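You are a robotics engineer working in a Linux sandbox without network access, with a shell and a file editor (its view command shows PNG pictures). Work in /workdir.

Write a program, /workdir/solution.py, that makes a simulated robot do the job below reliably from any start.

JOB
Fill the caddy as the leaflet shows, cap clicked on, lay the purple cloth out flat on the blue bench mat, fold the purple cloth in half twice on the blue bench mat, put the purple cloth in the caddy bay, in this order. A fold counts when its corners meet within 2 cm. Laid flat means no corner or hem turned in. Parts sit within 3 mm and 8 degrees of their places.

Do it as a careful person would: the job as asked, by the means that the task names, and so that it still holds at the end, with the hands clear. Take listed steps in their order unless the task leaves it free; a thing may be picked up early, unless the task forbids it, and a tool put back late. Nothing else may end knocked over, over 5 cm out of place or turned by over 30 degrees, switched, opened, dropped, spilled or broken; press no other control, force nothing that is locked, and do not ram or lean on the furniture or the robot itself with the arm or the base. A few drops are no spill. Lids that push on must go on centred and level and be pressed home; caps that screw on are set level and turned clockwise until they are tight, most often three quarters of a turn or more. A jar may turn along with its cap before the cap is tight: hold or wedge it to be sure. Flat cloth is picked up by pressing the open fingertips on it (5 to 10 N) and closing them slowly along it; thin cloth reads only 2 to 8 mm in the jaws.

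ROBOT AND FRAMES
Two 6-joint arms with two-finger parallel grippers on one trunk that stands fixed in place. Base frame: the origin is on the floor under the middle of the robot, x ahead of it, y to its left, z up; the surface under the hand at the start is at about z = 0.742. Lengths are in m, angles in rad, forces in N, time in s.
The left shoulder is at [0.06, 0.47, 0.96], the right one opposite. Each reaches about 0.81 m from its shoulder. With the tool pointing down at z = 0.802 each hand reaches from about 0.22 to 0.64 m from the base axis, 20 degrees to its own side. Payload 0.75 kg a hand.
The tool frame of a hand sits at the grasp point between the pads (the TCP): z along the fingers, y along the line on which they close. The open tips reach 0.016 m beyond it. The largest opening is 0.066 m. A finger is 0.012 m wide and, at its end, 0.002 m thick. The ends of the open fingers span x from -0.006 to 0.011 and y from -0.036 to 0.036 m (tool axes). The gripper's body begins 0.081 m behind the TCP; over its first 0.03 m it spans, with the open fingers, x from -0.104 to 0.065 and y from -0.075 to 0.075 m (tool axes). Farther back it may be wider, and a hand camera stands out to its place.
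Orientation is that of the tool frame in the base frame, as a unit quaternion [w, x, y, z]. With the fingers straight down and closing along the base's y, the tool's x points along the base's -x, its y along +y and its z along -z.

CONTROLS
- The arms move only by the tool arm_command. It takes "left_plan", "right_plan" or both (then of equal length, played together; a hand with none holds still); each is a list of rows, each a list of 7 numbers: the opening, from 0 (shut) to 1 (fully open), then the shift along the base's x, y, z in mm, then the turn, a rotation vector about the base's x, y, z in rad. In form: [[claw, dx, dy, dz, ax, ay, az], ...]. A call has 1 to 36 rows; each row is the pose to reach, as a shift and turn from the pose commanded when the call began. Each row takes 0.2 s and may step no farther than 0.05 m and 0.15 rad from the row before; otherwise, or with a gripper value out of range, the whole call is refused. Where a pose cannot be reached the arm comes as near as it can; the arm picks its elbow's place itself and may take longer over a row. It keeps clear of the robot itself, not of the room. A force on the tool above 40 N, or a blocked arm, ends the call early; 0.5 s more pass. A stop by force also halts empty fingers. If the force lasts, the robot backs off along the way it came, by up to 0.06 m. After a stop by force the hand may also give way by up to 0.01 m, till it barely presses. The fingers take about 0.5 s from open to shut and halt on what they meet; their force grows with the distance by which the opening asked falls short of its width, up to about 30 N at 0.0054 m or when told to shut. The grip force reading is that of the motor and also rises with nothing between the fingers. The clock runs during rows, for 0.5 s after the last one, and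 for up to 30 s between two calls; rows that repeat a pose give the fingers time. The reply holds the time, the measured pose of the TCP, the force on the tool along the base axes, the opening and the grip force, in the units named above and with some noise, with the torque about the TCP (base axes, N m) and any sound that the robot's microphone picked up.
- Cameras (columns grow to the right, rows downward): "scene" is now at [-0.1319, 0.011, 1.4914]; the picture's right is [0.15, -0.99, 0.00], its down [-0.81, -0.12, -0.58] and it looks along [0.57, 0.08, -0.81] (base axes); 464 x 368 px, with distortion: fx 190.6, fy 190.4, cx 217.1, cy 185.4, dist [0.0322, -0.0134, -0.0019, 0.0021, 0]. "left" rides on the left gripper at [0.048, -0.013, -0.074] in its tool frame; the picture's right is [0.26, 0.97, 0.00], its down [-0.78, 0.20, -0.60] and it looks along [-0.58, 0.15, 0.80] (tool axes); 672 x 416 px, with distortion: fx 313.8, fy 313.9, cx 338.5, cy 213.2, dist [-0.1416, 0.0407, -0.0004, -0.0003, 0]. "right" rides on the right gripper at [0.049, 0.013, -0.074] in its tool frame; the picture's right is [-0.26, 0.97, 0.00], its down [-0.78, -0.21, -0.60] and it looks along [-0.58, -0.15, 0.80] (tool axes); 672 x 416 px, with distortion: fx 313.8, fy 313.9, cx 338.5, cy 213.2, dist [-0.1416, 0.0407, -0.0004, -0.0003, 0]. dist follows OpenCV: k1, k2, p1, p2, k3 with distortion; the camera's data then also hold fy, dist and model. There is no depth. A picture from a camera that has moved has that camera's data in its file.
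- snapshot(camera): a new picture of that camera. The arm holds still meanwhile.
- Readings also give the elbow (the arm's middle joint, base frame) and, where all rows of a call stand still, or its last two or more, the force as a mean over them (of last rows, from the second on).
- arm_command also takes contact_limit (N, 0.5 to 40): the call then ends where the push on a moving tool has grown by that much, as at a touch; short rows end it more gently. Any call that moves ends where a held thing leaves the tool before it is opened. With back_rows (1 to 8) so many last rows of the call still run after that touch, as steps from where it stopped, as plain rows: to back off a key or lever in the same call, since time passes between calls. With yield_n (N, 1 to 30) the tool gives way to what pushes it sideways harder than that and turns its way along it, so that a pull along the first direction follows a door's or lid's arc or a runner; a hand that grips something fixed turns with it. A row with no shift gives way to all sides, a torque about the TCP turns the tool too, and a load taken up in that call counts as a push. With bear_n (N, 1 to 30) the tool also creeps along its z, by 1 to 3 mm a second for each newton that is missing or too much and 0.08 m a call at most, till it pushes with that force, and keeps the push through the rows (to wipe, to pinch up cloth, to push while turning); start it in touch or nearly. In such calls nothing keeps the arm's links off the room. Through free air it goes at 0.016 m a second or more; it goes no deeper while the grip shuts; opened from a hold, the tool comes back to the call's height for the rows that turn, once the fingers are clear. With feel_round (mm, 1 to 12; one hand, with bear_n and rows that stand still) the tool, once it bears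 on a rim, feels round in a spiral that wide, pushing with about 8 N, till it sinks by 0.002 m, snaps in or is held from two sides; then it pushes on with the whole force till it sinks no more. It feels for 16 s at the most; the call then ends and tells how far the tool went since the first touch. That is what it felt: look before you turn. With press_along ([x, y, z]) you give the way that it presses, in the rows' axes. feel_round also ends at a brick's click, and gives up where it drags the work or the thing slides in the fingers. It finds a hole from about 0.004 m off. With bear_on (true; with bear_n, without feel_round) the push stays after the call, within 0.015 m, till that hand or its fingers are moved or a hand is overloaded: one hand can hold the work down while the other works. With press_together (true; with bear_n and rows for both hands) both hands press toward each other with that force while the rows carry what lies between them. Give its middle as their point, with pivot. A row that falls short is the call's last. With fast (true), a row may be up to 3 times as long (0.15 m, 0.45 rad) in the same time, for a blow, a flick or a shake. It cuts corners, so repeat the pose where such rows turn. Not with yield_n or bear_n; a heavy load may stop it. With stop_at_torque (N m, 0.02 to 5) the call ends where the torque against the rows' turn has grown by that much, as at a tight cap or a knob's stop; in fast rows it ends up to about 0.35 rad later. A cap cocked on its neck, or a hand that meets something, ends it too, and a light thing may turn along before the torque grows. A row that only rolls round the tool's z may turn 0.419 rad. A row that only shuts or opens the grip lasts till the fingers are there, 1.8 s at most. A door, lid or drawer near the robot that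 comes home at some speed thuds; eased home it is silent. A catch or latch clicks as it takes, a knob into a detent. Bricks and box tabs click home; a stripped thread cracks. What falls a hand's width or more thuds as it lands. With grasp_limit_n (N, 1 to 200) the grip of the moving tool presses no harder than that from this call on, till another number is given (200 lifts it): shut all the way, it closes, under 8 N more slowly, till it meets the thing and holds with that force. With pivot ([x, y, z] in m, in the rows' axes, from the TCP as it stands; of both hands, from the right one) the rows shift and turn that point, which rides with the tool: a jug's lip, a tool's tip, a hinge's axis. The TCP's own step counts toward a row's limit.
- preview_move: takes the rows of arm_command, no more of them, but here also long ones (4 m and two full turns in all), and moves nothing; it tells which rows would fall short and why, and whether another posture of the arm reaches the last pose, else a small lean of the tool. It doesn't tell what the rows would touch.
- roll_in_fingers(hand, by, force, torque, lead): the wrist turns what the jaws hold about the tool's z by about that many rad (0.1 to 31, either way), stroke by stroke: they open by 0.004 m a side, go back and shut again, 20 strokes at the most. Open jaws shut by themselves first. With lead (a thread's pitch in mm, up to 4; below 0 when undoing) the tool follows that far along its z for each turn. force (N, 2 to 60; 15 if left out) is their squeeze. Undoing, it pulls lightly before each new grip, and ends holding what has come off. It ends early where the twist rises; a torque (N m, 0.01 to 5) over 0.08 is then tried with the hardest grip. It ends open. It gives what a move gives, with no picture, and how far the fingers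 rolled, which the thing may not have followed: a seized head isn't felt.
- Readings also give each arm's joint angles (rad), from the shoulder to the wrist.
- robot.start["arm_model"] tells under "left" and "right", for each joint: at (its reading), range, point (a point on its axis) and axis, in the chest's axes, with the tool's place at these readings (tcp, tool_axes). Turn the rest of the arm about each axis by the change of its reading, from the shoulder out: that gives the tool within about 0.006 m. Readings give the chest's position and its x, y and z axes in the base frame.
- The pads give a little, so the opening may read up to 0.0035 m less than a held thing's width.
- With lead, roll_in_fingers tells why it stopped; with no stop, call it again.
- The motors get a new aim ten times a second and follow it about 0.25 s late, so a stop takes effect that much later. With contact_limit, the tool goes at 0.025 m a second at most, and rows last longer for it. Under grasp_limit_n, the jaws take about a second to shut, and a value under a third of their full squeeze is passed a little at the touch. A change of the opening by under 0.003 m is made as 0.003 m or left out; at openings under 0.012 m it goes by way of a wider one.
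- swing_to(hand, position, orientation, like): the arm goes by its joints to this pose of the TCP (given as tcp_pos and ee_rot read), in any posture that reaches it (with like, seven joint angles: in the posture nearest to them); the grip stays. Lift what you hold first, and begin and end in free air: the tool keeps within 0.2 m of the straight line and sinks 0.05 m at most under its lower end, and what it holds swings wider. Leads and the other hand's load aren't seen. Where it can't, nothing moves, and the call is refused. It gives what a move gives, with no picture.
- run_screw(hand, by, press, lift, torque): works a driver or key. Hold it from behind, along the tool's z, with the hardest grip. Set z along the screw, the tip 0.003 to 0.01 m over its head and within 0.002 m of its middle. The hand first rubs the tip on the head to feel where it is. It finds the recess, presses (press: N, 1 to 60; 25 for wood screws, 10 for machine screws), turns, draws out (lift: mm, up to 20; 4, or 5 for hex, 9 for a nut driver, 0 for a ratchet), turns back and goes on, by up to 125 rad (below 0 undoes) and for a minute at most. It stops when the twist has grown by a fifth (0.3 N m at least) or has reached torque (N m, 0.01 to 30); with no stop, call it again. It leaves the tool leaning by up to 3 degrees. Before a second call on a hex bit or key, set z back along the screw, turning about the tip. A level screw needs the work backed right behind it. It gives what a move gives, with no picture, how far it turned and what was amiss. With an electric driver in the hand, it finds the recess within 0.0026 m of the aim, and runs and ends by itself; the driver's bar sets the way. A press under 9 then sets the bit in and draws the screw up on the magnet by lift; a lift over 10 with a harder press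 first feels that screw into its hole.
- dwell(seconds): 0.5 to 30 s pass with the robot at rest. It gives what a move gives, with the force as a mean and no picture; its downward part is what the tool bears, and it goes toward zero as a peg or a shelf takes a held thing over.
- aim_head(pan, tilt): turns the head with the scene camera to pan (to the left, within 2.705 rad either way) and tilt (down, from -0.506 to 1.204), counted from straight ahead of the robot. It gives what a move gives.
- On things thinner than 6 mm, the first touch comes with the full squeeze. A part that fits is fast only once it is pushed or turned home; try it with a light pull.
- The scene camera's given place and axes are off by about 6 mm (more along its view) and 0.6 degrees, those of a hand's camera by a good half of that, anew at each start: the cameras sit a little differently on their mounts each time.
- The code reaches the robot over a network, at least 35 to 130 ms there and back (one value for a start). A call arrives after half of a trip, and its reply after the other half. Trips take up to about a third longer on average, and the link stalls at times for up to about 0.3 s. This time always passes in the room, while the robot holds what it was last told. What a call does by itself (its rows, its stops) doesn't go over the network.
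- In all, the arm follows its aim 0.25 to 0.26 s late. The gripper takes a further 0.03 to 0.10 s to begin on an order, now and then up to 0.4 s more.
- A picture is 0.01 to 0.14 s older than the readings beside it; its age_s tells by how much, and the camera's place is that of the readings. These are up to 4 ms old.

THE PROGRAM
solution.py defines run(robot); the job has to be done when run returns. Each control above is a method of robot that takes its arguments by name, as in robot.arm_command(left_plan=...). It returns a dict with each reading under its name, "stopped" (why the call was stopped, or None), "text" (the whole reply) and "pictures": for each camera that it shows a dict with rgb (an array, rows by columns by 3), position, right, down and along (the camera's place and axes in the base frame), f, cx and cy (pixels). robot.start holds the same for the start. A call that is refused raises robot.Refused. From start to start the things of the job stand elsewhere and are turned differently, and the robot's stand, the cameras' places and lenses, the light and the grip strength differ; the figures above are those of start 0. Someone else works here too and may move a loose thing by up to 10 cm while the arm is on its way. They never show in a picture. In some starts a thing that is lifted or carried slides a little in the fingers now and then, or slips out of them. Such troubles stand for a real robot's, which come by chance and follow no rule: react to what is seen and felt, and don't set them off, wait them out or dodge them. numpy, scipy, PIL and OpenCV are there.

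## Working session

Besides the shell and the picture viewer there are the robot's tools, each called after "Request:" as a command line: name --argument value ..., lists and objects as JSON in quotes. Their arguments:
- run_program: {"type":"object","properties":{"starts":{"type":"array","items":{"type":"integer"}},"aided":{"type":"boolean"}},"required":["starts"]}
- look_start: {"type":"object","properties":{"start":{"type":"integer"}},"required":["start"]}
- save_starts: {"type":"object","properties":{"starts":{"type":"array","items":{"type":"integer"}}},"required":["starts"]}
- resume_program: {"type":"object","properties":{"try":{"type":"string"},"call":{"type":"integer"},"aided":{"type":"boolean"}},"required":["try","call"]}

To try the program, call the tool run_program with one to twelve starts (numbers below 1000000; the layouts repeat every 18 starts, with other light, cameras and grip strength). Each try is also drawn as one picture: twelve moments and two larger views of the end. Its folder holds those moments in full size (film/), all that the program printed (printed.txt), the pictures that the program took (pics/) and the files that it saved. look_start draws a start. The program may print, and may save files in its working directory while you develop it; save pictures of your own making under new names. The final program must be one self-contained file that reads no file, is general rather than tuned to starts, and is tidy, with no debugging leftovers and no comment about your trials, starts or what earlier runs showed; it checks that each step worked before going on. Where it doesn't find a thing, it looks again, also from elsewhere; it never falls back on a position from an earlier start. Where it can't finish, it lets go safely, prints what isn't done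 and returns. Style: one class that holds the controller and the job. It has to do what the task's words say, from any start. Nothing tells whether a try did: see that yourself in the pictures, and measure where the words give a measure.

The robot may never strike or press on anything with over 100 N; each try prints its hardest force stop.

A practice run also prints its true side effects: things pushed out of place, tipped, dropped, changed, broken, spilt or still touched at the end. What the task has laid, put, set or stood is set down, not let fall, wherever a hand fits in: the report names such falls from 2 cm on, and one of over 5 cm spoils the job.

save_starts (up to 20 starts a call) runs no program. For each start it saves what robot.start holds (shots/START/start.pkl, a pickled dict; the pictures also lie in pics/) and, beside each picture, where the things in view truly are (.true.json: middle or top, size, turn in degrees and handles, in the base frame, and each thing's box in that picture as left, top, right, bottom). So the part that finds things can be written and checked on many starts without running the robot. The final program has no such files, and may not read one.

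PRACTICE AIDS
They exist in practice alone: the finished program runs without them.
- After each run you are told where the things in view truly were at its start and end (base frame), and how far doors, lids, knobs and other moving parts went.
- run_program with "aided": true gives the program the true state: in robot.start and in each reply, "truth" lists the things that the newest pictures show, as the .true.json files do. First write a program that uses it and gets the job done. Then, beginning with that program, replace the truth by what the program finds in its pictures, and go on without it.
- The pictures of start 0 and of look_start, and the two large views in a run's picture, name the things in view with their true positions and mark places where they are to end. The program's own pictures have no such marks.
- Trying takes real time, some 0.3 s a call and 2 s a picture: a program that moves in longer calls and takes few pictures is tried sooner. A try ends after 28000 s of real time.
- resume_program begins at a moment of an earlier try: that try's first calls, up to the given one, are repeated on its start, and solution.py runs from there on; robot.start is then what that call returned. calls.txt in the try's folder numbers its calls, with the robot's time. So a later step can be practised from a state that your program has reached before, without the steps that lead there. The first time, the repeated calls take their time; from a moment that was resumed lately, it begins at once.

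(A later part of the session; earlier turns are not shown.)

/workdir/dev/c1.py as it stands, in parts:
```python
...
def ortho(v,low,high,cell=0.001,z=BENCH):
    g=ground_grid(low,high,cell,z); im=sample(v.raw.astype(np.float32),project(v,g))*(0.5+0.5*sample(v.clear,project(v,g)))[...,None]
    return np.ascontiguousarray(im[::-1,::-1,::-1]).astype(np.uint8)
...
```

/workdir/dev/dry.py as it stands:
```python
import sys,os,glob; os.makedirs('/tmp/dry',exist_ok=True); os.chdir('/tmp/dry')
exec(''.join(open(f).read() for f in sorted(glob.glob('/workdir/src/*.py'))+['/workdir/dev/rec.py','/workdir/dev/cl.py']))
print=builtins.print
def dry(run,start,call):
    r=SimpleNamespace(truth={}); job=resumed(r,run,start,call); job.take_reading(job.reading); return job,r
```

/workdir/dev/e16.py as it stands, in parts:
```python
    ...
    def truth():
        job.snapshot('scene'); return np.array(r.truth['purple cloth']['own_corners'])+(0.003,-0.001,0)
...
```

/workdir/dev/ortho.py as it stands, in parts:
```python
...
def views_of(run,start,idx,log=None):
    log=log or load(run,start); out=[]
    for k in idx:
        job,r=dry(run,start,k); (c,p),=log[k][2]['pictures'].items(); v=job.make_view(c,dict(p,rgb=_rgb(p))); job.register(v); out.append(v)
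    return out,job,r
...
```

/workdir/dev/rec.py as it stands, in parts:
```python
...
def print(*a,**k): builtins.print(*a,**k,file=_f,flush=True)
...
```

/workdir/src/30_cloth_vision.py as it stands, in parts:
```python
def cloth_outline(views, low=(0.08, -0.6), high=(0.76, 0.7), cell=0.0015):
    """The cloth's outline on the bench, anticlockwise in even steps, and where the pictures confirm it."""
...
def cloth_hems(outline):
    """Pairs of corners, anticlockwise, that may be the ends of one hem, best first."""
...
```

View /workdir/pics/a.png

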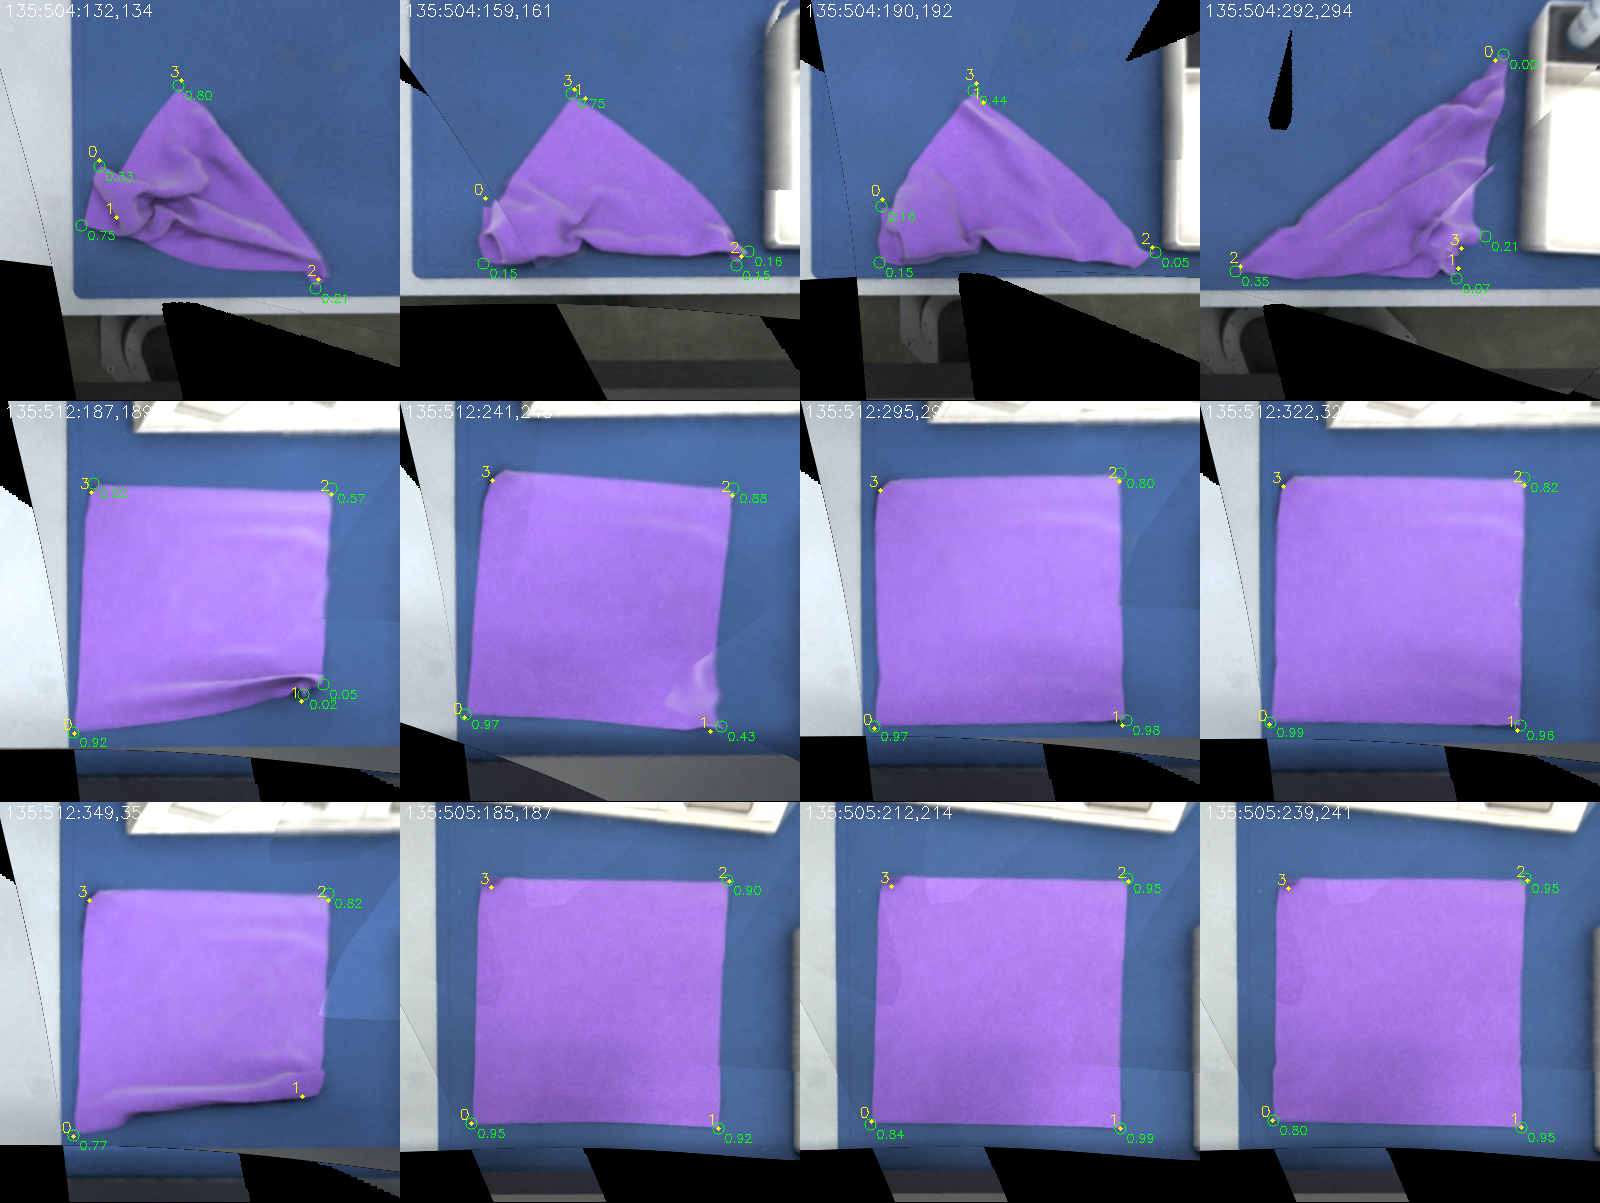

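```bash
cd /workdir && cat > dev/t5.py <<'EOF'
src=open('/workdir/dev/ortho.py').read().split("if __name__")[0]; exec(src)
import re,multiprocessing as mp
def one(a):
    run,st=a
    V=re.findall(r'^VIEWS ([\d,]+)',open(f'/workdir/runs/{run}_start{st}/log.txt').read(),re.M)
    views,job,r=views_of(run,st,[int(k) for k in V[1].split(',')]); o=cloth_outline(views); C=np.array(r.truth['purple cloth']['own_corners'])[:,:2]
    out=f'{st}:'
    for h in cloth_hems(o)[:3]:
        if h.score<0.05: break
        d=[np.linalg.norm(C-e.point,axis=1) for e in h.ends]; n=len(o.points); s=(h.ends[0].index+np.arange((h.ends[1].index-h.ends[0].index)%n))%n
        out+=f" | {[(int(x.argmin()),round(x.min()*1000)) for x in d]} s{h.score:.2f} L{h.length*1000:.0f} b{h.bow*1000:.0f} sh{o.shadow[s].mean():.3f} ay{h.along[1]:.1f} c{h.ends[0].score:.2f},{h.ends[1].score:.2f}"
    return out
with mp.Pool(2) as p:
    for o in p.map(one,[(134,s) for s in range(490,502)]+[(135,s) for s in range(502,514)]): builtins.print(o)
EOF
time OMP_NUM_THREADS=1 python3 dev/t5.py
```

```text
490: | [(2, 8), (3, 3)] s0.33 L274 b47 sh0.044 ay0.9 c0.20,0.89 | [(2, 42), (3, 3)] s0.19 L233 b39 sh0.040 ay0.9 c0.05,0.89 | [(2, 42), (1, 51)] s0.09 L263 b76 sh0.041 ay1.0 c0.05,0.29
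491: | [(2, 2), (3, 4)] s0.60 L278 b23 sh0.015 ay0.6 c0.27,0.86
492: | [(2, 6), (3, 5)] s0.50 L276 b36 sh0.021 ay0.8 c0.21,0.94 | [(1, 55), (2, 6)] s0.13 L282 b30 sh0.149 ay-1.0 c0.54,0.21 | [(3, 5), (1, 55)] s0.09 L180 b33 sh0.086 ay0.4 c0.94,0.54
493: | [(2, 5), (3, 9)] s0.55 L291 b22 sh0.010 ay0.8 c0.14,0.96 | [(3, 9), (1, 36)] s0.10 L202 b32 sh0.128 ay0.5 c0.96,0.52
494: | [(2, 7), (3, 5)] s0.59 L282 b38 sh0.010 ay0.8 c0.34,0.82 | [(1, 61), (2, 7)] s0.22 L280 b13 sh0.104 ay-1.0 c0.44,0.34 | [(0, 60), (2, 7)] s0.09 L316 b30 sh0.109 ay-1.0 c0.43,0.34
495: | [(2, 5), (3, 2)] s0.45 L274 b16 sh0.030 ay0.8 c0.16,0.86 | [(2, 23), (3, 2)] s0.26 L250 b17 sh0.031 ay0.8 c0.04,0.86 | [(3, 2), (1, 42)] s0.23 L222 b36 sh0.079 ay0.4 c0.86,0.80
496: | [(2, 3), (3, 8)] s0.77 L281 b11 sh0.010 ay0.6 c0.57,0.91 | [(3, 8), (1, 48)] s0.31 L208 b19 sh0.032 ay0.7 c0.91,0.72 | [(1, 48), (2, 3)] s0.06 L321 b27 sh0.133 ay-1.0 c0.72,0.57
497: | [(2, 22), (3, 6)] s0.69 L288 b37 sh0.017 ay0.7 c0.83,0.78 | [(1, 45), (2, 22)] s0.31 L294 b11 sh0.106 ay-1.0 c0.83,0.83 | [(3, 6), (1, 45)] s0.29 L233 b46 sh0.052 ay0.4 c0.78,0.83
498: | [(2, 7), (3, 2)] s0.78 L294 b26 sh0.014 ay0.6 c0.76,0.86 | [(3, 2), (1, 44)] s0.32 L246 b39 sh0.055 ay0.6 c0.86,0.43 | [(1, 44), (2, 7)] s0.10 L319 b11 sh0.105 ay-1.0 c0.43,0.76
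499: | [(2, 4), (3, 17)] s0.14 L270 b13 sh0.038 ay0.9 c0.00,0.70
500: | [(2, 26), (3, 2)] s0.50 L293 b42 sh0.003 ay0.8 c0.16,0.86 | [(1, 50), (2, 26)] s0.24 L300 b9 sh0.088 ay-1.0 c0.70,0.16 | [(0, 5), (2, 26)] s0.08 L311 b65 sh0.092 ay-1.0 c0.59,0.16
501: | [(2, 5), (3, 8)] s0.85 L292 b26 sh-0.004 ay0.9 c0.56,0.96 | [(1, 39), (2, 5)] s0.20 L315 b33 sh0.068 ay-1.0 c0.68,0.56 | [(3, 8), (1, 39)] s0.11 L188 b24 sh0.094 ay0.3 c0.96,0.68
502: | [(2, 3), (3, 5)] s0.73 L295 b23 sh0.014 ay0.7 c0.55,0.92 | [(3, 5), (1, 56)] s0.11 L198 b50 sh0.066 ay0.5 c0.92,0.30 | [(1, 56), (2, 3)] s0.06 L315 b21 sh0.168 ay-1.0 c0.30,0.55
503: | [(2, 2), (3, 2)] s0.71 L295 b21 sh0.012 ay0.9 c0.52,0.81 | [(3, 2), (1, 55)] s0.07 L185 b30 sh0.090 ay0.4 c0.81,0.18
504: | [(2, 12), (3, 8)] s0.40 L294 b28 sh0.049 ay0.6 c0.21,0.80 | [(1, 44), (2, 12)] s0.37 L291 b15 sh0.053 ay-1.0 c0.75,0.21 | [(3, 8), (1, 44)] s0.30 L204 b24 sh0.030 ay0.6 c0.80,0.75
505: | [(2, 1), (3, 4)] s0.41 L261 b40 sh0.041 ay0.8 c0.37,0.89 | [(2, 51), (3, 4)] s0.23 L216 b33 sh0.038 ay0.9 c0.19,0.89 | [(1, 49), (2, 1)] s0.12 L306 b43 sh0.134 ay-1.0 c0.63,0.37
506: | [(2, 19), (3, 0)] s0.32 L276 b44 sh0.030 ay0.9 c0.09,0.82 | [(1, 40), (2, 19)] s0.16 L299 b14 sh0.115 ay-1.0 c0.71,0.09 | [(0, 1), (2, 19)] s0.08 L306 b68 sh0.104 ay-1.0 c0.81,0.09
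507: | [(2, 6), (3, 4)] s0.41 L275 b17 sh0.010 ay0.8 c0.05,0.91 | [(3, 4), (0, 51)] s0.05 L173 b14 sh0.100 ay0.6 c0.91,0.32
508: | [(2, 8), (3, 2)] s0.29 L273 b53 sh0.035 ay0.9 c0.26,0.42 | [(1, 55), (2, 8)] s0.06 L272 b17 sh0.167 ay-1.0 c0.05,0.26
509: | [(2, 5), (3, 5)] s0.48 L264 b23 sh0.025 ay0.5 c0.21,0.88 | [(2, 39), (3, 5)] s0.21 L221 b18 sh0.023 ay0.6 c0.05,0.88 | [(1, 43), (2, 5)] s0.11 L296 b34 sh0.134 ay-0.9 c0.17,0.21
510: | [(2, 4), (3, 4)] s0.72 L270 b30 sh0.012 ay0.8 c0.50,0.86 | [(1, 57), (2, 4)] s0.23 L269 b30 sh0.122 ay-1.0 c0.72,0.50 | [(0, 9), (2, 4)] s0.09 L284 b74 sh0.128 ay-1.0 c0.48,0.50
511: | [(2, 9), (3, 12)] s0.18 L293 b31 sh0.064 ay0.8 c0.01,0.99 | [(1, 35), (2, 9)] s0.10 L290 b16 sh0.096 ay-1.0 c0.41,0.01 | [(3, 12), (1, 35)] s0.10 L201 b35 sh0.121 ay0.3 c0.99,0.41
512: | [(2, 8), (3, 4)] s0.57 L282 b38 sh0.013 ay0.9 c0.32,0.84 | [(1, 56), (2, 8)] s0.18 L275 b18 sh0.117 ay-1.0 c0.32,0.32 | [(0, 57), (2, 8)] s0.09 L315 b29 sh0.128 ay-1.0 c0.51,0.32
513: | [(2, 5), (3, 4)] s0.73 L286 b31 sh0.015 ay0.9 c0.64,0.83 | [(1, 45), (2, 5)] s0.19 L311 b30 sh0.091 ay-1.0 c0.49,0.64 | [(3, 4), (1, 45)] s0.05 L185 b30 sh0.145 ay0.3 c0.83,0.49
real	0m16.547s
user	0m21.712s
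sys	0m8.488s
```

```bash
cd /workdir && cat src/50_parts.py
```

```text
    # ------------------------------------------------------------ finding the caddy's parts

    def free_feet(self):
        """The places on the mat where a part can stand."""
        feet = carry(self.landmark("mat"), lattice((*-MAT_HALF, 0), (2 * MAT_HALF[0], 0, 0), (0, 2 * MAT_HALF[1], 0), spacing=0.003))
        return feet[(outside(self.landmark("caddy"), CADDY_HALF, feet[:, :2]) > 0.005) & self.clear_of_leaflet(feet)]

    def clear_of_leaflet(self, points):
        return outside(self.leaflet @ frame((LEAFLET_FOOT / 2, 0, 0)), (LEAFLET_FOOT / 2, LEAFLET_HALF), points[:, :2]) > 0

    def floor(self, points):
        """The points of the bench, the bay's floor or the foam that lie under these."""
        local = carry(np.linalg.inv(self.landmark("caddy")), points)
        heights = np.all(np.abs(local[..., :2]) < CADDY_HALF, -1) * np.where(local[..., 0] > FOAM_NEAR, FOAM_HEIGHT, FLOOR_HEIGHT)
        return points + UP * (heights - local[..., 2])[..., None]

    def likely_places(self, views, name, anywhere):
        """Feet and axes at which the pictures show a part's colour: standing on the mat, or fallen anywhere too."""
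        radii, heights, _ = profile_of(name)
        colour, level = MARKS[name]

        def marked(points, front=0.0):
            shown, seen = 0.0, 0.0
            for view in views:
                pixels, apart = project(view, points + front * unit((view.pose[:3, 3] - points) * (1, 1, 0))), 1.0
                if name == "cap":
                    around = sample(view.rgb[..., 1], project(view, points[:, None] + 0.021 * bearing(np.arange(8) * np.pi / 4)))
                    apart = np.mean(around < 0.96 * sample(view.rgb[..., 1], pixels)[:, None], 1) > 0.7
                shown, seen = shown + apart * sample(view.maps[colour] * view.clear, pixels), seen + sample(view.clear, pixels)
            return shown > 0.3 + 0.2 * seen
        feet = self.free_feet()
        if anywhere:
            feet = self.floor(ground_grid((TRUNK_FRONT + 0.04, -0.75), (0.85, 0.25), 0.004).reshape(-1, 3))
            feet = feet[self.clear_of_leaflet(feet)]
        standing = feet[marked(feet + UP * level, 0.8 * radii[0])]
        places = [(standing, np.tile(UP, (len(standing), 1)))]
        if anywhere:
            for slope in (0,) if name == "cap" else (0, -0.22, 0.22):
                marks = feet + UP * (radii[0] + slope * (level - heights[-1] * (slope < 0)))
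                marks = marks[marked(marks) & ((outside(self.landmark("caddy"), CADDY_HALF, marks[:, :2]) < 0.1) | (slope == 0))]
                for axis in unit(bearing(np.arange(0, np.pi, 0.26) if name == "cap" else np.arange(0, 2 * np.pi, 0.13)) + UP * slope):
                    places.append((marks - level * axis, np.tile(axis, (len(marks), 1))))
        feet, axes = (np.vstack(column) for column in zip(*places))
        cores = feet[:, None] + axes[:, None] * np.arange(0.006, heights[-1] - 0.005, 0.008)[:, None]
        room = cKDTree(carry(self.landmark("caddy"), caddy_points())).query(cores, distance_upper_bound=0.02)[0].min(1, initial=1)
        feet, axes = feet[room > 0.6 * radii[0]], axes[room > 0.6 * radii[0]]
        if anywhere and (name != "cap" or "bottle" in self.seated):
            return np.vstack([feet, self.seat(name)[:3, 3]]), np.vstack([axes, UP])
        return feet, axes

    def find_parts(self, views, names, anywhere=False):
        """Note where the pictures show these parts; returns the names of those found."""
        found = []
        if anywhere:
            views = [hide(view, carry(self.leaflet, leaflet_points()[::7]), 5) for view in views]
        for name in [name for name in self.parts if name not in names] + [name for name in PROFILES if name in names]:
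            if name in names:
                shown = views
                for wall in caddy_walls() if anywhere and name in ("cap", "tube") else ():
                    shown = [hide(view, carry(self.landmark("caddy"), wall)) for view in shown]
                feet, axes = self.likely_places(shown, name, anywhere)
                scores = part_likeness(shown, name, feet, axes) - (0.06 + 0.3 * np.abs(axes[:, 2])) * (axes[:, 2] < 0.9)
                scores -= 0.2 * (outside(self.landmark("mat"), MAT_HALF, feet[:, :2]) > 0) * (name == "cap")
                for place in self.mistaken:
                    scores -= 0.3 * (np.linalg.norm(feet - place, axis=1) < 0.035)
                print('    find',name,len(feet),scores.max(initial=0).round(2),*((feet[scores.argmax()],axes[scores.argmax()]) if len(feet) else ()))
                if scores.max(initial=0) < 0.5:
                    continue
                foot, axis = feet[scores.argmax()], axes[scores.argmax()]
                self.parts[name] = frame(foot, turn(UP * heading_of(axis)) @ turn((0, np.arccos(min(axis[2], 1)), 0)))
                found.append(name)
            views = [hide(view, carry(self.parts[name], part_points(name))) for view in views]
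        return found

    def search(self, name):
        """Look over the bench again for a part, and for the others that are not in their places yet."""
        views, loose = [], [part for part in PROFILES if part not in self.seated]
        self.parts.pop(name, None)
        shoulder = self.arms["right"].points[0]
        around = [tool_pose(above(shoulder + reach * bearing(heading), 0.24), heading, lean)
                  for reach, lean, way in ((0.3, 0.0, 1), (0.52, 0.3, -1)) for heading in (-0.3, 0.3, 0.8, 1.25)[::way]]
        for pose in around + self.lookouts():
            if self.clearance(self.obstacles(arm="left"), hand_points(OPENING), [pose]) > 0.02:
                self.travel("right", pose, grip=1.0)
                views.append(self.look("right"))
        if name not in self.find_parts(views, loose, anywhere=True):
            raise Trouble(f"the {name} is not to be seen")

    def sight(self, name, view):
        """Correct a part's place by a near picture; False if it is not where it was."""
        pose, middle, fits = self.parts[name], frame(UP * profile_of(name)[1][-1] / 2), []
        lying = abs(pose[2, 2]) < 0.7
        if name == "cap" or not lying:
            start = frame(self.floor((pose @ middle)[:3, 3])) if lying else pose
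            fits.append(fit_part(view, name, [start], (0.005, 0.005, 0.001, 0.004, 0.004)))
        if name == "cap" or lying:
            start = pose @ middle @ frame(axes=turn((0, 0 if lying else np.pi / 2, 0)))
            swings = (0, 0.4, -0.4, 0.8, -0.8, 1.2, -1.2, 1.6) if name == "cap" else (0, 0.15, -0.15)
            fits.append(fit_part(view, name, [start @ frame(axes=turn((swing, 0, 0))) @ np.linalg.inv(middle) for swing in swings],
                                 (0.0015, 0.005, 0.005, 0.1, 0.04)))
        fit = max(fits, key=lambda other: other.support)
        likeness = part_likeness([view], name, fit.pose[None, :3, 3], fit.pose[None, :3, 2])[0]
        print('    sight',name,(fit.found*1000).round(1),round(fit.support,2),round(likeness,2))
        if fit.support < (0.15 if likeness > 0.38 else 0.3):
            return False
        found = self.tool(view.camera) @ np.linalg.inv(view.tool) @ fit.pose
        if abs(found[2, 2]) > 0.7:
            inverted = name == "cap" and shows_hollow(view, fit.pose)
            axes = pose[:3, :3] if pose[2, 2] * (1 - 2 * inverted) > 0.7 else turn((0, np.pi * inverted, 0))
            found = frame((found @ middle)[:3, 3], axes) @ np.linalg.inv(middle)
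        self.parts[name] = found
        return True

    # ------------------------------------------------------------ taking and setting down parts

    def seat(self, name):
        """Where a part belongs."""
        if name == "cap":
            return self.parts["bottle"] @ frame(UP * CAP_SEAT)
        return self.landmark("caddy") @ frame((*SOCKETS[name][:2], FLOOR_HEIGHT))

    def off_floor(self, pose):
        """A tool's pose, raised as far as it takes to keep the fingertips out of the floor."""
        tips = carry(pose, FINGER_EDGE[1:3] * (1, 0, 1))
        return shifted(pose, UP * max((self.floor(tips) - tips)[:, 2].max(), 0))

    def free_spot(self, name):
        """A place on the mat, handy for the right arm, with nothing near it."""
        feet = self.free_feet()[::23]
        others = [carry(pose, part_points(part)) for part, pose in self.parts.items() if part != name]
        room = self.obstacles(name).query(feet)[0] + 0.03
        room = np.minimum(room, cKDTree(np.vstack(others)).query(feet)[0]) if others else room
        room = np.min([room, 0.06 - outside(self.landmark("mat"), MAT_HALF, feet[:, :2]), feet[:, 0] - TRUNK_FRONT - 0.05], 0)
        stretch = np.abs(np.linalg.norm((feet - self.arms["right"].points[0])[:, :2], axis=1) - 0.45)
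        return feet[np.argmax(np.minimum(room, 0.16) - 0.7 * np.maximum(stretch, 0.05))]

    def plan_setting(self, name, in_hand, spot, obstacles):
        """How awkward it is to set a held part down at a spot, upright if it can be, and the tool's pose for that."""
        radii, heights, _ = profile_of(name)
        points, natural, options = hand_points(2 * radii[0] + 0.016), self.heading("right", spot), [(9.0, 0, None)]
        ways = [(0.0, swing) for swing in np.arange(-3, 3.1, 0.3)] + list(product((-np.pi / 2, np.pi / 2), repeat=2))
        for tilt, swing in ways:
            foot = spot + (UP * radii[0] + np.sign(tilt) * heights[-1] / 2 * bearing(natural + swing)) * (tilt != 0)
            pose = self.off_floor(pose_to_hold(in_hand, foot, natural + swing, tilt))
            effort = np.arccos(np.clip(-pose[2, 2], -1, 1)) + 0.05 * abs(swing) + 2 * (tilt != 0)
            way = [shifted(pose, UP * 0.04), pose, pose @ frame(-UP * STAND_OFF)]
            if effort < min(options)[0] and pose[2, 2] < -0.45 and self.reaches("right", *way) and self.clearance(obstacles, points, way) > 0.006:
                options.append((effort, len(options), pose))
        return min(options)[::2]

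    def grasps(self, name):
        """The tool's poses that might take a part, each with how awkward it is."""
        pose, natural = self.parts[name], self.heading("right", self.parts[name][:3, 3])
        point = carry(pose, UP * GRIP_HEIGHTS[name])
        if pose[2, 2] > 0.7:
            return [(abs(lean - 0.15) + 0.5 * abs(swing), tool_pose(point, natural + swing, lean))
                    for swing in np.arange(-2.4, 2.5, 0.15) for lean in np.arange(-0.3, 0.8, 0.15)]
        if pose[2, 2] < -0.7:
            stances = product([point], natural + np.arange(-1.6, 1.7, 0.4), (-0.75, -0.6, 0.6, 0.75))
        else:
            points = [point] if name == "cap" else [point, point - 0.02 * pose[:3, 2]]
            stances = product(points, heading_of(pose[:3, 2]) + np.array([0, np.pi]), np.arange(-0.8, 0.85, 0.1))
        poses = [self.off_floor(tool_pose(*stance)) for stance in stances]
        spot, obstacles = self.free_spot(name), self.obstacles(name)
        options = [(self.plan_setting(name, np.linalg.inv(grasp) @ pose, spot, obstacles)[0], grasp)
                   for grasp in poses if self.reaches("right", grasp)]
        return [(2 * effort + 60 * abs(aside), grasp @ frame((0, aside, 0)))
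                for effort, grasp in options for aside in (0, 0.007, -0.007, 0.015, -0.015)]

    def plan_grasp(self, name, *ignored):
        """The handiest grasp of a part: the room that it leaves the hand, and its pose."""
        obstacles, points = self.obstacles(name, *ignored), hand_points(opening_for(name))
        firm, best = self.obstacles(name, "caddy", *ignored), (-2.0, -1.0, None)
        for effort, grasp in sorted(self.grasps(name), key=lambda option: option[0]):
            if best[0] > 0.02 - 0.003 * effort:
                break
            way = [grasp @ frame(-UP * STAND_OFF), grasp, shifted(grasp, UP * 0.045)]
            room = self.clearance(obstacles, points, way) if self.reaches("right", *way) else -1.0
            if -1 < room < 0.005 and self.parts[name][2, 2] < 0.7 and grasp[2, 2] < -0.94:
                wedged = [(firm, points), (obstacles, points[points[:, 2] < -0.03]), (obstacles, points[points[:, 2] > 0.012])]
                room = min(0.005, *(self.clearance(*pair, way, 0.004) for pair in wedged)) - 0.001
            merit = np.minimum(room, (0.006, 0.014)).sum() - 0.003 * effort
            if room > -1 and merit > best[0]:
                best = merit, room, grasp
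                chosen = round(effort,2), grasp[:3,2].round(2)
        print('    grasp',name,round(best[1],3),*(chosen if best[2] is not None else ()))
        return best[1:]

    def pick(self, name, waiting=()):
        """Take a part and lift it off the mat, if need be after moving another out of the way."""
        opening = opening_for(name) / OPENING
        for _ in range(10):
            if name not in self.parts:
                self.search(name)
            if self.in_place(name):
                return
            room, grasp = self.plan_grasp(name)
            others = [part for part in self.parts if part not in (name, *waiting, *self.seated)]
            if room < (0.013 if waiting else 0.008) and self.plan_grasp(name, *others)[0] > room + 0.004:
                self.pick(max(others, key=lambda part: self.plan_grasp(name, part)[0]
                              - 0.02 * np.linalg.norm((self.parts[part] - self.parts[name])[:2, 3])), (name, *waiting))
                self.set_aside()
                continue
            if room < 0.001:
                self.mistaken.append(self.parts.pop(name)[:3, 3])
                continue
            planned = self.parts[name]
            self.travel("right", grasp @ frame(-UP * STAND_OFF), grip=opening)
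            view = self.look("right")
            if not self.sight(name, view):
                if planned[2, 2] < 0.7:
                    self.mistaken.append(planned[:3, 3])
                if not self.find_parts([view], [name]):
                    self.search(name)
                continue
            change = np.abs(difference(planned, self.parts[name]))
            if change[:3].max() > 0.012 or change[3:].max() > 0.3:
                continue
            grip = np.linalg.inv(planned) @ grasp
            grasp = self.off_floor(self.parts[name] @ grip)
            self.go("right", grasp @ frame(-UP * STAND_OFF * 0.7), grasp, step=0.015, free=False)
            planned = self.parts[name]
            self.sight(name, self.look("right"))
            if self.parts[name][:3, 2] @ planned[:3, 2] > 0.9:
                grasp = self.off_floor(self.parts[name] @ grip)
                print('    miss',(difference(self.tool("right"),grasp)*1000).round(1))
                if np.linalg.norm((grasp - self.tool("right"))[:3, 3]) > 0.0025:
                    self.go("right", grasp, free=False)
                self.set_grip("right", 0.0)
                if -0.006 < self.gap("right") - 2 * profile_of(name)[0][0] < 0.0005:
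                    in_hand = np.linalg.inv(self.tool("right")) @ self.parts[name]
                    self.held = name, centred(in_hand)
                    self.go("right", shifted(self.tool("right"), UP * 0.045), step=0.015)
                    return
                self.set_grip("right", opening)
            self.go("right", self.tool("right") @ frame(-UP * STAND_OFF), step=0.02)
        raise Trouble(f"could not take the {name}")

    def in_place(self, name):
        """Whether a part that was last seen stands in its socket."""
        return name != "cap" and np.abs((self.parts[name] - self.seat(name))[:3, 2:] / (0.14, 0.004)).max() < 1

    def sight_held(self, view):
        """Find how the held part sits in the fingers; it may have slid along itself or swung between the pads."""
        name, in_hand = self.held[0], squared(self.held[1])
        for swings in ((0,), (0, -0.15, 0.15, -0.3, 0.3, -0.5, 0.5)):
            starts = [view.tool @ frame(axes=turn((0, swing, 0))) @ in_hand @ frame(UP * slide)
                      for swing in swings for slide in (0, 0.007, -0.007, -0.014, -0.021, -0.028)]
            fit = fit_part(view, name, starts, (0.003, 0.0015, 0.003, 0.015, 0.04))
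            if fit.support > 0.22:
                break
        print('    held',name,((np.linalg.inv(view.tool @ in_hand)@fit.pose)[:3,3]*1000).round(1),round(fit.support,2),fit.in_view.sum(),len(starts))
        self.held = name, np.linalg.inv(view.tool) @ fit.pose

    def set_aside(self):
        """Set the held part down at a free spot, upright if the grasp allows it."""
        name = self.held[0]
        spot, obstacles = self.free_spot(name), self.obstacles(name)
        pose = self.plan_setting(name, self.held[1], spot, obstacles)[1]
        if pose is None:
            raise Trouble(f"no place to set the {name} down")
        self.travel("right", shifted(pose, UP * 0.035))
        self.sight_held(self.look("right"))
        better = self.plan_setting(name, self.held[1], spot, obstacles)[1]
        pose = better if better is not None and np.abs(difference(pose, better)).max() < 0.5 else pose
        self.go("right", shifted(pose, UP * 0.006), shifted(pose, -UP * 0.002), step=0.006, free=False)
        left = self.tool("right") @ self.held[1]
        lying = left[2, 2] < 0.7
        self.let_go(frame(above(left[:2, 3], lying * profile_of(name)[0][0]),
                          turn(UP * heading_of(left[:2, 2])) @ turn((0, lying * np.pi / 2, 0))))

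    def let_go(self, pose):
        """Leave the held part at a pose and draw the hand back."""
        self.parts[self.held[0]], self.held = pose, None
        self.set_grip("right", (self.gap("right") + 0.016) / OPENING)
        self.go("right", self.tool("right") @ frame(-UP * STAND_OFF), step=0.02)

    # ------------------------------------------------------------ filling the caddy

    def hold(self, foot, heading, tilt=0.0):
        return pose_to_hold(self.held[1], foot, heading, tilt)

    def plan_fitting(self, name):
        """The heading at which the hand has most room to put the held part on its seat."""
        seat, tilt = self.seat(name)[:3, 3], 0.0 if name == "cap" else TILT
        obstacles, points = self.obstacles(name, "bottle" if name == "cap" else name), hand_points(self.gap("right") + 0.012)
        options = []
        for swing in np.arange(-1.5, 1.6, 0.25):
            heading = self.heading("right", seat) + swing
            way = [self.hold(seat + UP * height, heading, tilt * share)
                   for height, share in ((0.055, 1), (0.018, 1), (0.012, 0), (0, 0))]
            if self.reaches("right", *way):
                options.append((min(self.clearance(obstacles, points, way), 0.014) - 0.003 * abs(swing), heading))
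        if not options:
            raise Trouble(f"the place of the {name} is out of reach")
        print('    fitting',name,round(max(options)[0],3),round(max(options)[1]-self.heading("right", seat),2))
        return max(options)[1]

    def foot(self):
        """Where the held part's foot is."""
        return (self.tool("right") @ self.held[1])[:3, 3]

    def aim(self, name):
        """Look at the held part and its seat; returns the seat's point as the arm's readings place it."""
        view = self.look("right")
        self.sight_held(view)
        if name == "cap":
            self.sight("bottle", hide(view, carry(view.tool @ self.held[1], part_points("cap")), 4))
            return self.seat(name)[:3, 3]
        return (self.tool("right") @ np.linalg.inv(view.tool) @ self.seat(name))[:3, 3]

    def line_up(self, name, offsets, heading, tilt):
        """Bring the held part's foot to these offsets from its seat, looking before each; returns the seat's point."""
        for offset in offsets:
            seat = self.aim(name)
            self.go("right", self.hold(seat + offset, heading, tilt), step=0.008)
        for _ in range(3):
            print('    off',((self.foot()-seat-offset)*1000).round(1))
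            if np.linalg.norm((self.foot() - seat - offset)[:2]) < 0.0015:
                break
            self.go("right", self.hold(seat + offset, heading, tilt))
        return seat

    def push_down(self, force):
        """Press straight down with a force, by leading each joint as far as its motor gives under it."""
        arm = self.arms["right"]
        torques = -force * chain(arm, arm.angles)[1][2]
        goal = arm.angles + torques / STIFFNESS + np.sign(torques) * DEAD_BAND * (np.abs(torques) > 0.5)
        return self.send({"right": np.linspace(arm.command, goal, 4)[[1, 2, 3, 3]]})

    def caddy_moved(self):
        """Whether the caddy has left its place; if so, find it anew."""
        if self.look("right").caddy_share > 0.2:
            return False
        self.park("right")
        self.belief[33:] = self.find_landmark(self.snapshot("scene"), "caddy")[0] + self.head_error
        self.unsettle(0.006)
        for pose in self.lookouts()[2::-1]:
            self.travel("right", pose)
            self.look("right")
        return True

    def insert(self, name):
        """Dip the held part's foot into its socket edge first, right it and push it home; False if it does not go in."""
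        heading, depth = self.plan_fitting(name), FOAM_HEIGHT - FLOOR_HEIGHT
        ahead, mouth = bearing(heading), UP * (depth + SOCKETS[name][2] * TILT)
        self.travel("right", self.hold(self.seat(name)[:3, 3] + mouth + UP * 0.03, heading, TILT))
        if self.caddy_moved():
            return False
        seat = self.line_up(name, [mouth + 0.0025 * ahead + UP * height for height in (0.016, 0.005)], heading, TILT)
        self.go("right", self.hold(seat + mouth + 0.0025 * ahead - UP * 0.003, heading, TILT), step=0.004, free=False)
        dipped = UP * (self.foot() - seat)[2]
        print('    dip',((self.foot()-seat-mouth)*1000).round(1))
        for offset, tilt in ((dipped - 0.002 * ahead, TILT), (mouth - 0.001 * ahead - UP * 0.007, TILT),
                             (UP * (depth - 0.011), 0.0)):
            self.go("right", self.hold(seat + offset, heading, tilt), step=0.004, free=False)
            print('    step',((self.foot()-seat-offset)*1000).round(1))
        self.unsettle()
        if self.foot()[2] < seat[2] + depth - 0.005:
            seat = self.aim(name)
            self.go("right", self.hold(seat - UP * 0.003, heading), step=0.008, free=False)
            print('    down',((self.foot()-seat)*1000).round(1))
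            self.unsettle()
            miss = self.aim(name) - self.foot()
            print('    miss',(miss*1000).round(1))
            if np.linalg.norm(miss) < 0.005:
                return True
        self.go("right", shifted(self.tool("right"), UP * 0.04), step=0.015)
        return False

    def click_cap(self):
        """Set the held cap on the bottle and press till it snaps; False if it does not."""
        heading = self.plan_fitting("cap")
        self.travel("right", self.hold(self.seat("cap")[:3, 3] + UP * 0.05, heading))
        seat = self.line_up("cap", [UP * 0.032, UP * 0.018], heading, 0.0)
        for height in (0.009, 0.0):
            self.go("right", self.hold(seat + UP * height, heading), step=0.004, free=False)
            print('    step',((self.foot()-seat-UP*height)*1000).round(1))
        snapped = False
        for force in (12, 18, 24, 30, 35):
            if snapped or self.foot()[2] > seat[2] + 0.008:
                break
            self.push_down(force)
            snapped = "snap" in self.reading["text"]
            print('    pressed',force,((self.foot()-seat)*1000).round(1),self.reading['right_contact_force'],snapped)
        self.push_down(0)
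        self.unsettle()
        if not snapped:
            self.go("right", shifted(self.tool("right"), UP * 0.04), step=0.015)
        return snapped

    def fit_in(self, name):
        """Put a part into its socket, or the cap onto the bottle, and see that it is there."""
        for _ in range(9):
            try:
                self.pick(name)
                if self.held and self.parts[name][2, 2] < 0.7:
                    self.set_aside()
                    continue
                if self.held:
                    if not any(self.click_cap() if name == "cap" else self.insert(name) for _ in range(3)):
                        self.set_aside()
                        continue
                    self.let_go(self.seat(name))
                    if not self.sight(name, self.look("right")):
                        del self.parts[name]
                        continue
            except Slipped:
                print('    SLIPPED')
                self.go("right", shifted(self.tool("right"), UP * 0.05))
                continue
            self.seated.append(name)
            return
        raise Trouble(f"the {name} does not go into its place")
```

```bash
cd /workdir; wc -l src/*.py; cat src/85_stow.py src/90_job.py
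```

```text
   302 src/10_geom.py
   279 src/20_vision.py
   102 src/30_cloth_vision.py
   352 src/40_robot.py
   415 src/50_parts.py
   198 src/60_cloth.py
   153 src/70_spread.py
   175 src/80_fold.py
    51 src/85_stow.py
    44 src/90_job.py
  2071 total

    # ------------------------------------------------------------ stowing

    def bay(self):
        """The frame of the middle of the caddy's bay."""
        return self.landmark("caddy") @ frame((BAY_MIDDLE, 0, 0))

    def take_packet(self, along):
        """Squeeze up all layers of the packet at its closed corner; returns the way from there to its open one."""
        corners = self.find_packet(along)
        edges = unit(corners[[1, 3]] - corners[2])
        inward = unit(edges.sum(0))
        touch = self.handiest({"right": self.straddles("right", corners[2], *edges, 0.024)})["right"]
        self.park("left")
        self.hover("right", touch, OPENING)
        corner = self.outer_corner(self.close_up("right", corners[2]), corners[2], *edges)
        print('ACT lean',touch.lean,(corner-corners[2])*1000)
        layers(self,'before')
        self.pinch({"right": shifted(touch.pose, (*(corner - corners[2]), 0))}, OPENING)
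        layers(self,'pinched')
        return inward

    def towing(self, tail):
        """The stations that tow the packet over the wall into the bay, with the fingers in line with its trailing corner."""
        place, stations = self.tips("right")[:2], []
        stops = [(*(0.8 * place + 0.2 * carry(self.bay(), TOWING[0])[:2]), BENCH + 0.04), *carry(self.bay(), TOWING)]
        for stop in np.array(stops):
            for step in [(stop[:2] - place) / 10] * 10:
                place, tail = place + step, unit(0.1 * tail - step)
            stations.append({"right": self.holds("right", stop, heading_of(tail), (0.4 - 4.5 * (stop[2] - BENCH - 0.01)) * tail, 1)})
        return stations

    def stow(self, along):
        """Lay the packet in the bay and see that it lies within the walls."""
        inward = self.take_packet(along)
        self.tow(inward)

    def tow(self, inward):
        path = self.plan(self.towing(inward))["right"]
        self.bring({"right": path[:2]}, 0.012); layers(self,'a')
        self.bring({"right": path[2:3]}, 0.012); layers(self,'b')
        self.bring({"right": path[3:-1]}, 0.012); layers(self,'over')
        self.bring({"right": path[-1:]}, 0.01, free=False); layers(self,'down')
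        self.cloth = self.bay()[:2, 3]
        self.release(["right"])
        self.go("right", shifted(self.tool("right"), UP * 0.03 - 0.06 * self.tool("right")[:3, 2]), step=0.015)
        outline = self.find_cloth()
        beyond = outside(self.bay(), (BAY_HALF, BAY_HALF), outline.points)
        mism(self,f'stowed {beyond.max():.3f} {outline.area/CLOTH**2:.2f}'); uv(self,*self.bay()[:2,:2].T,self.bay()[:2,3])
        if np.mean(beyond > 0.015) > 0.2 or not 0.2 < outline.area / CLOTH ** 2 < 0.34:
            raise Trouble("the cloth does not lie folded in the bay")

    # ------------------------------------------------------------ the job

    def put_cloth_away(self):
        """Lay the cloth flat, fold it twice and stow it; after a mishap, begin again with laying it flat."""
        for _ in range(3):
            corners = self.lay_flat()
            print('DONE flat',(np.linalg.norm(truec(self)-np.roll(truec(self),1,0),axis=1)*1000).round(),((truec(self)[:,2]-BENCH)*1000).round(),self.robot.truth['purple cloth'].get('lies_open'))
            try:
                near, along = self.folding_place()
                self.fold_once(corners, near, along)
                return self.stow(self.fold_again(near, along))
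            except Trouble as trouble:
                print('TROUBLE',trouble)
                self.put_down()
        raise Trouble("the cloth could not be folded and stowed")

    def withdraw(self):
        """Set down whatever the hands hold and take them clear."""
        if self.held:
            self.set_aside()
        self.put_down()
        for side in SIDES:
            self.park(side)

    def work(self):
        """Do the steps in their order; where one fails, let go and tell what is not done."""
        steps = [("finding the things", self.survey)]
        steps += [(f"putting the {name} in its place", partial(self.fit_in, name)) for name in ("bottle", "cap", "tube", "brush")]
        steps += [("finding the cloth", self.survey_left), ("laying flat, folding and stowing the cloth", self.put_cloth_away)]
        try:
            while steps:
                steps[0][1]()
                steps.pop(0)
        except (Trouble, self.robot.Refused) as trouble:
            print(f"Not done: {'; '.join(label for label, _ in steps)} ({trouble})")
        try:
            self.withdraw()
        except (Trouble, self.robot.Refused) as trouble:
            print(f"Not done: taking the hands clear ({trouble})")


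def run(robot):
    CaddyJob(robot).work()
```

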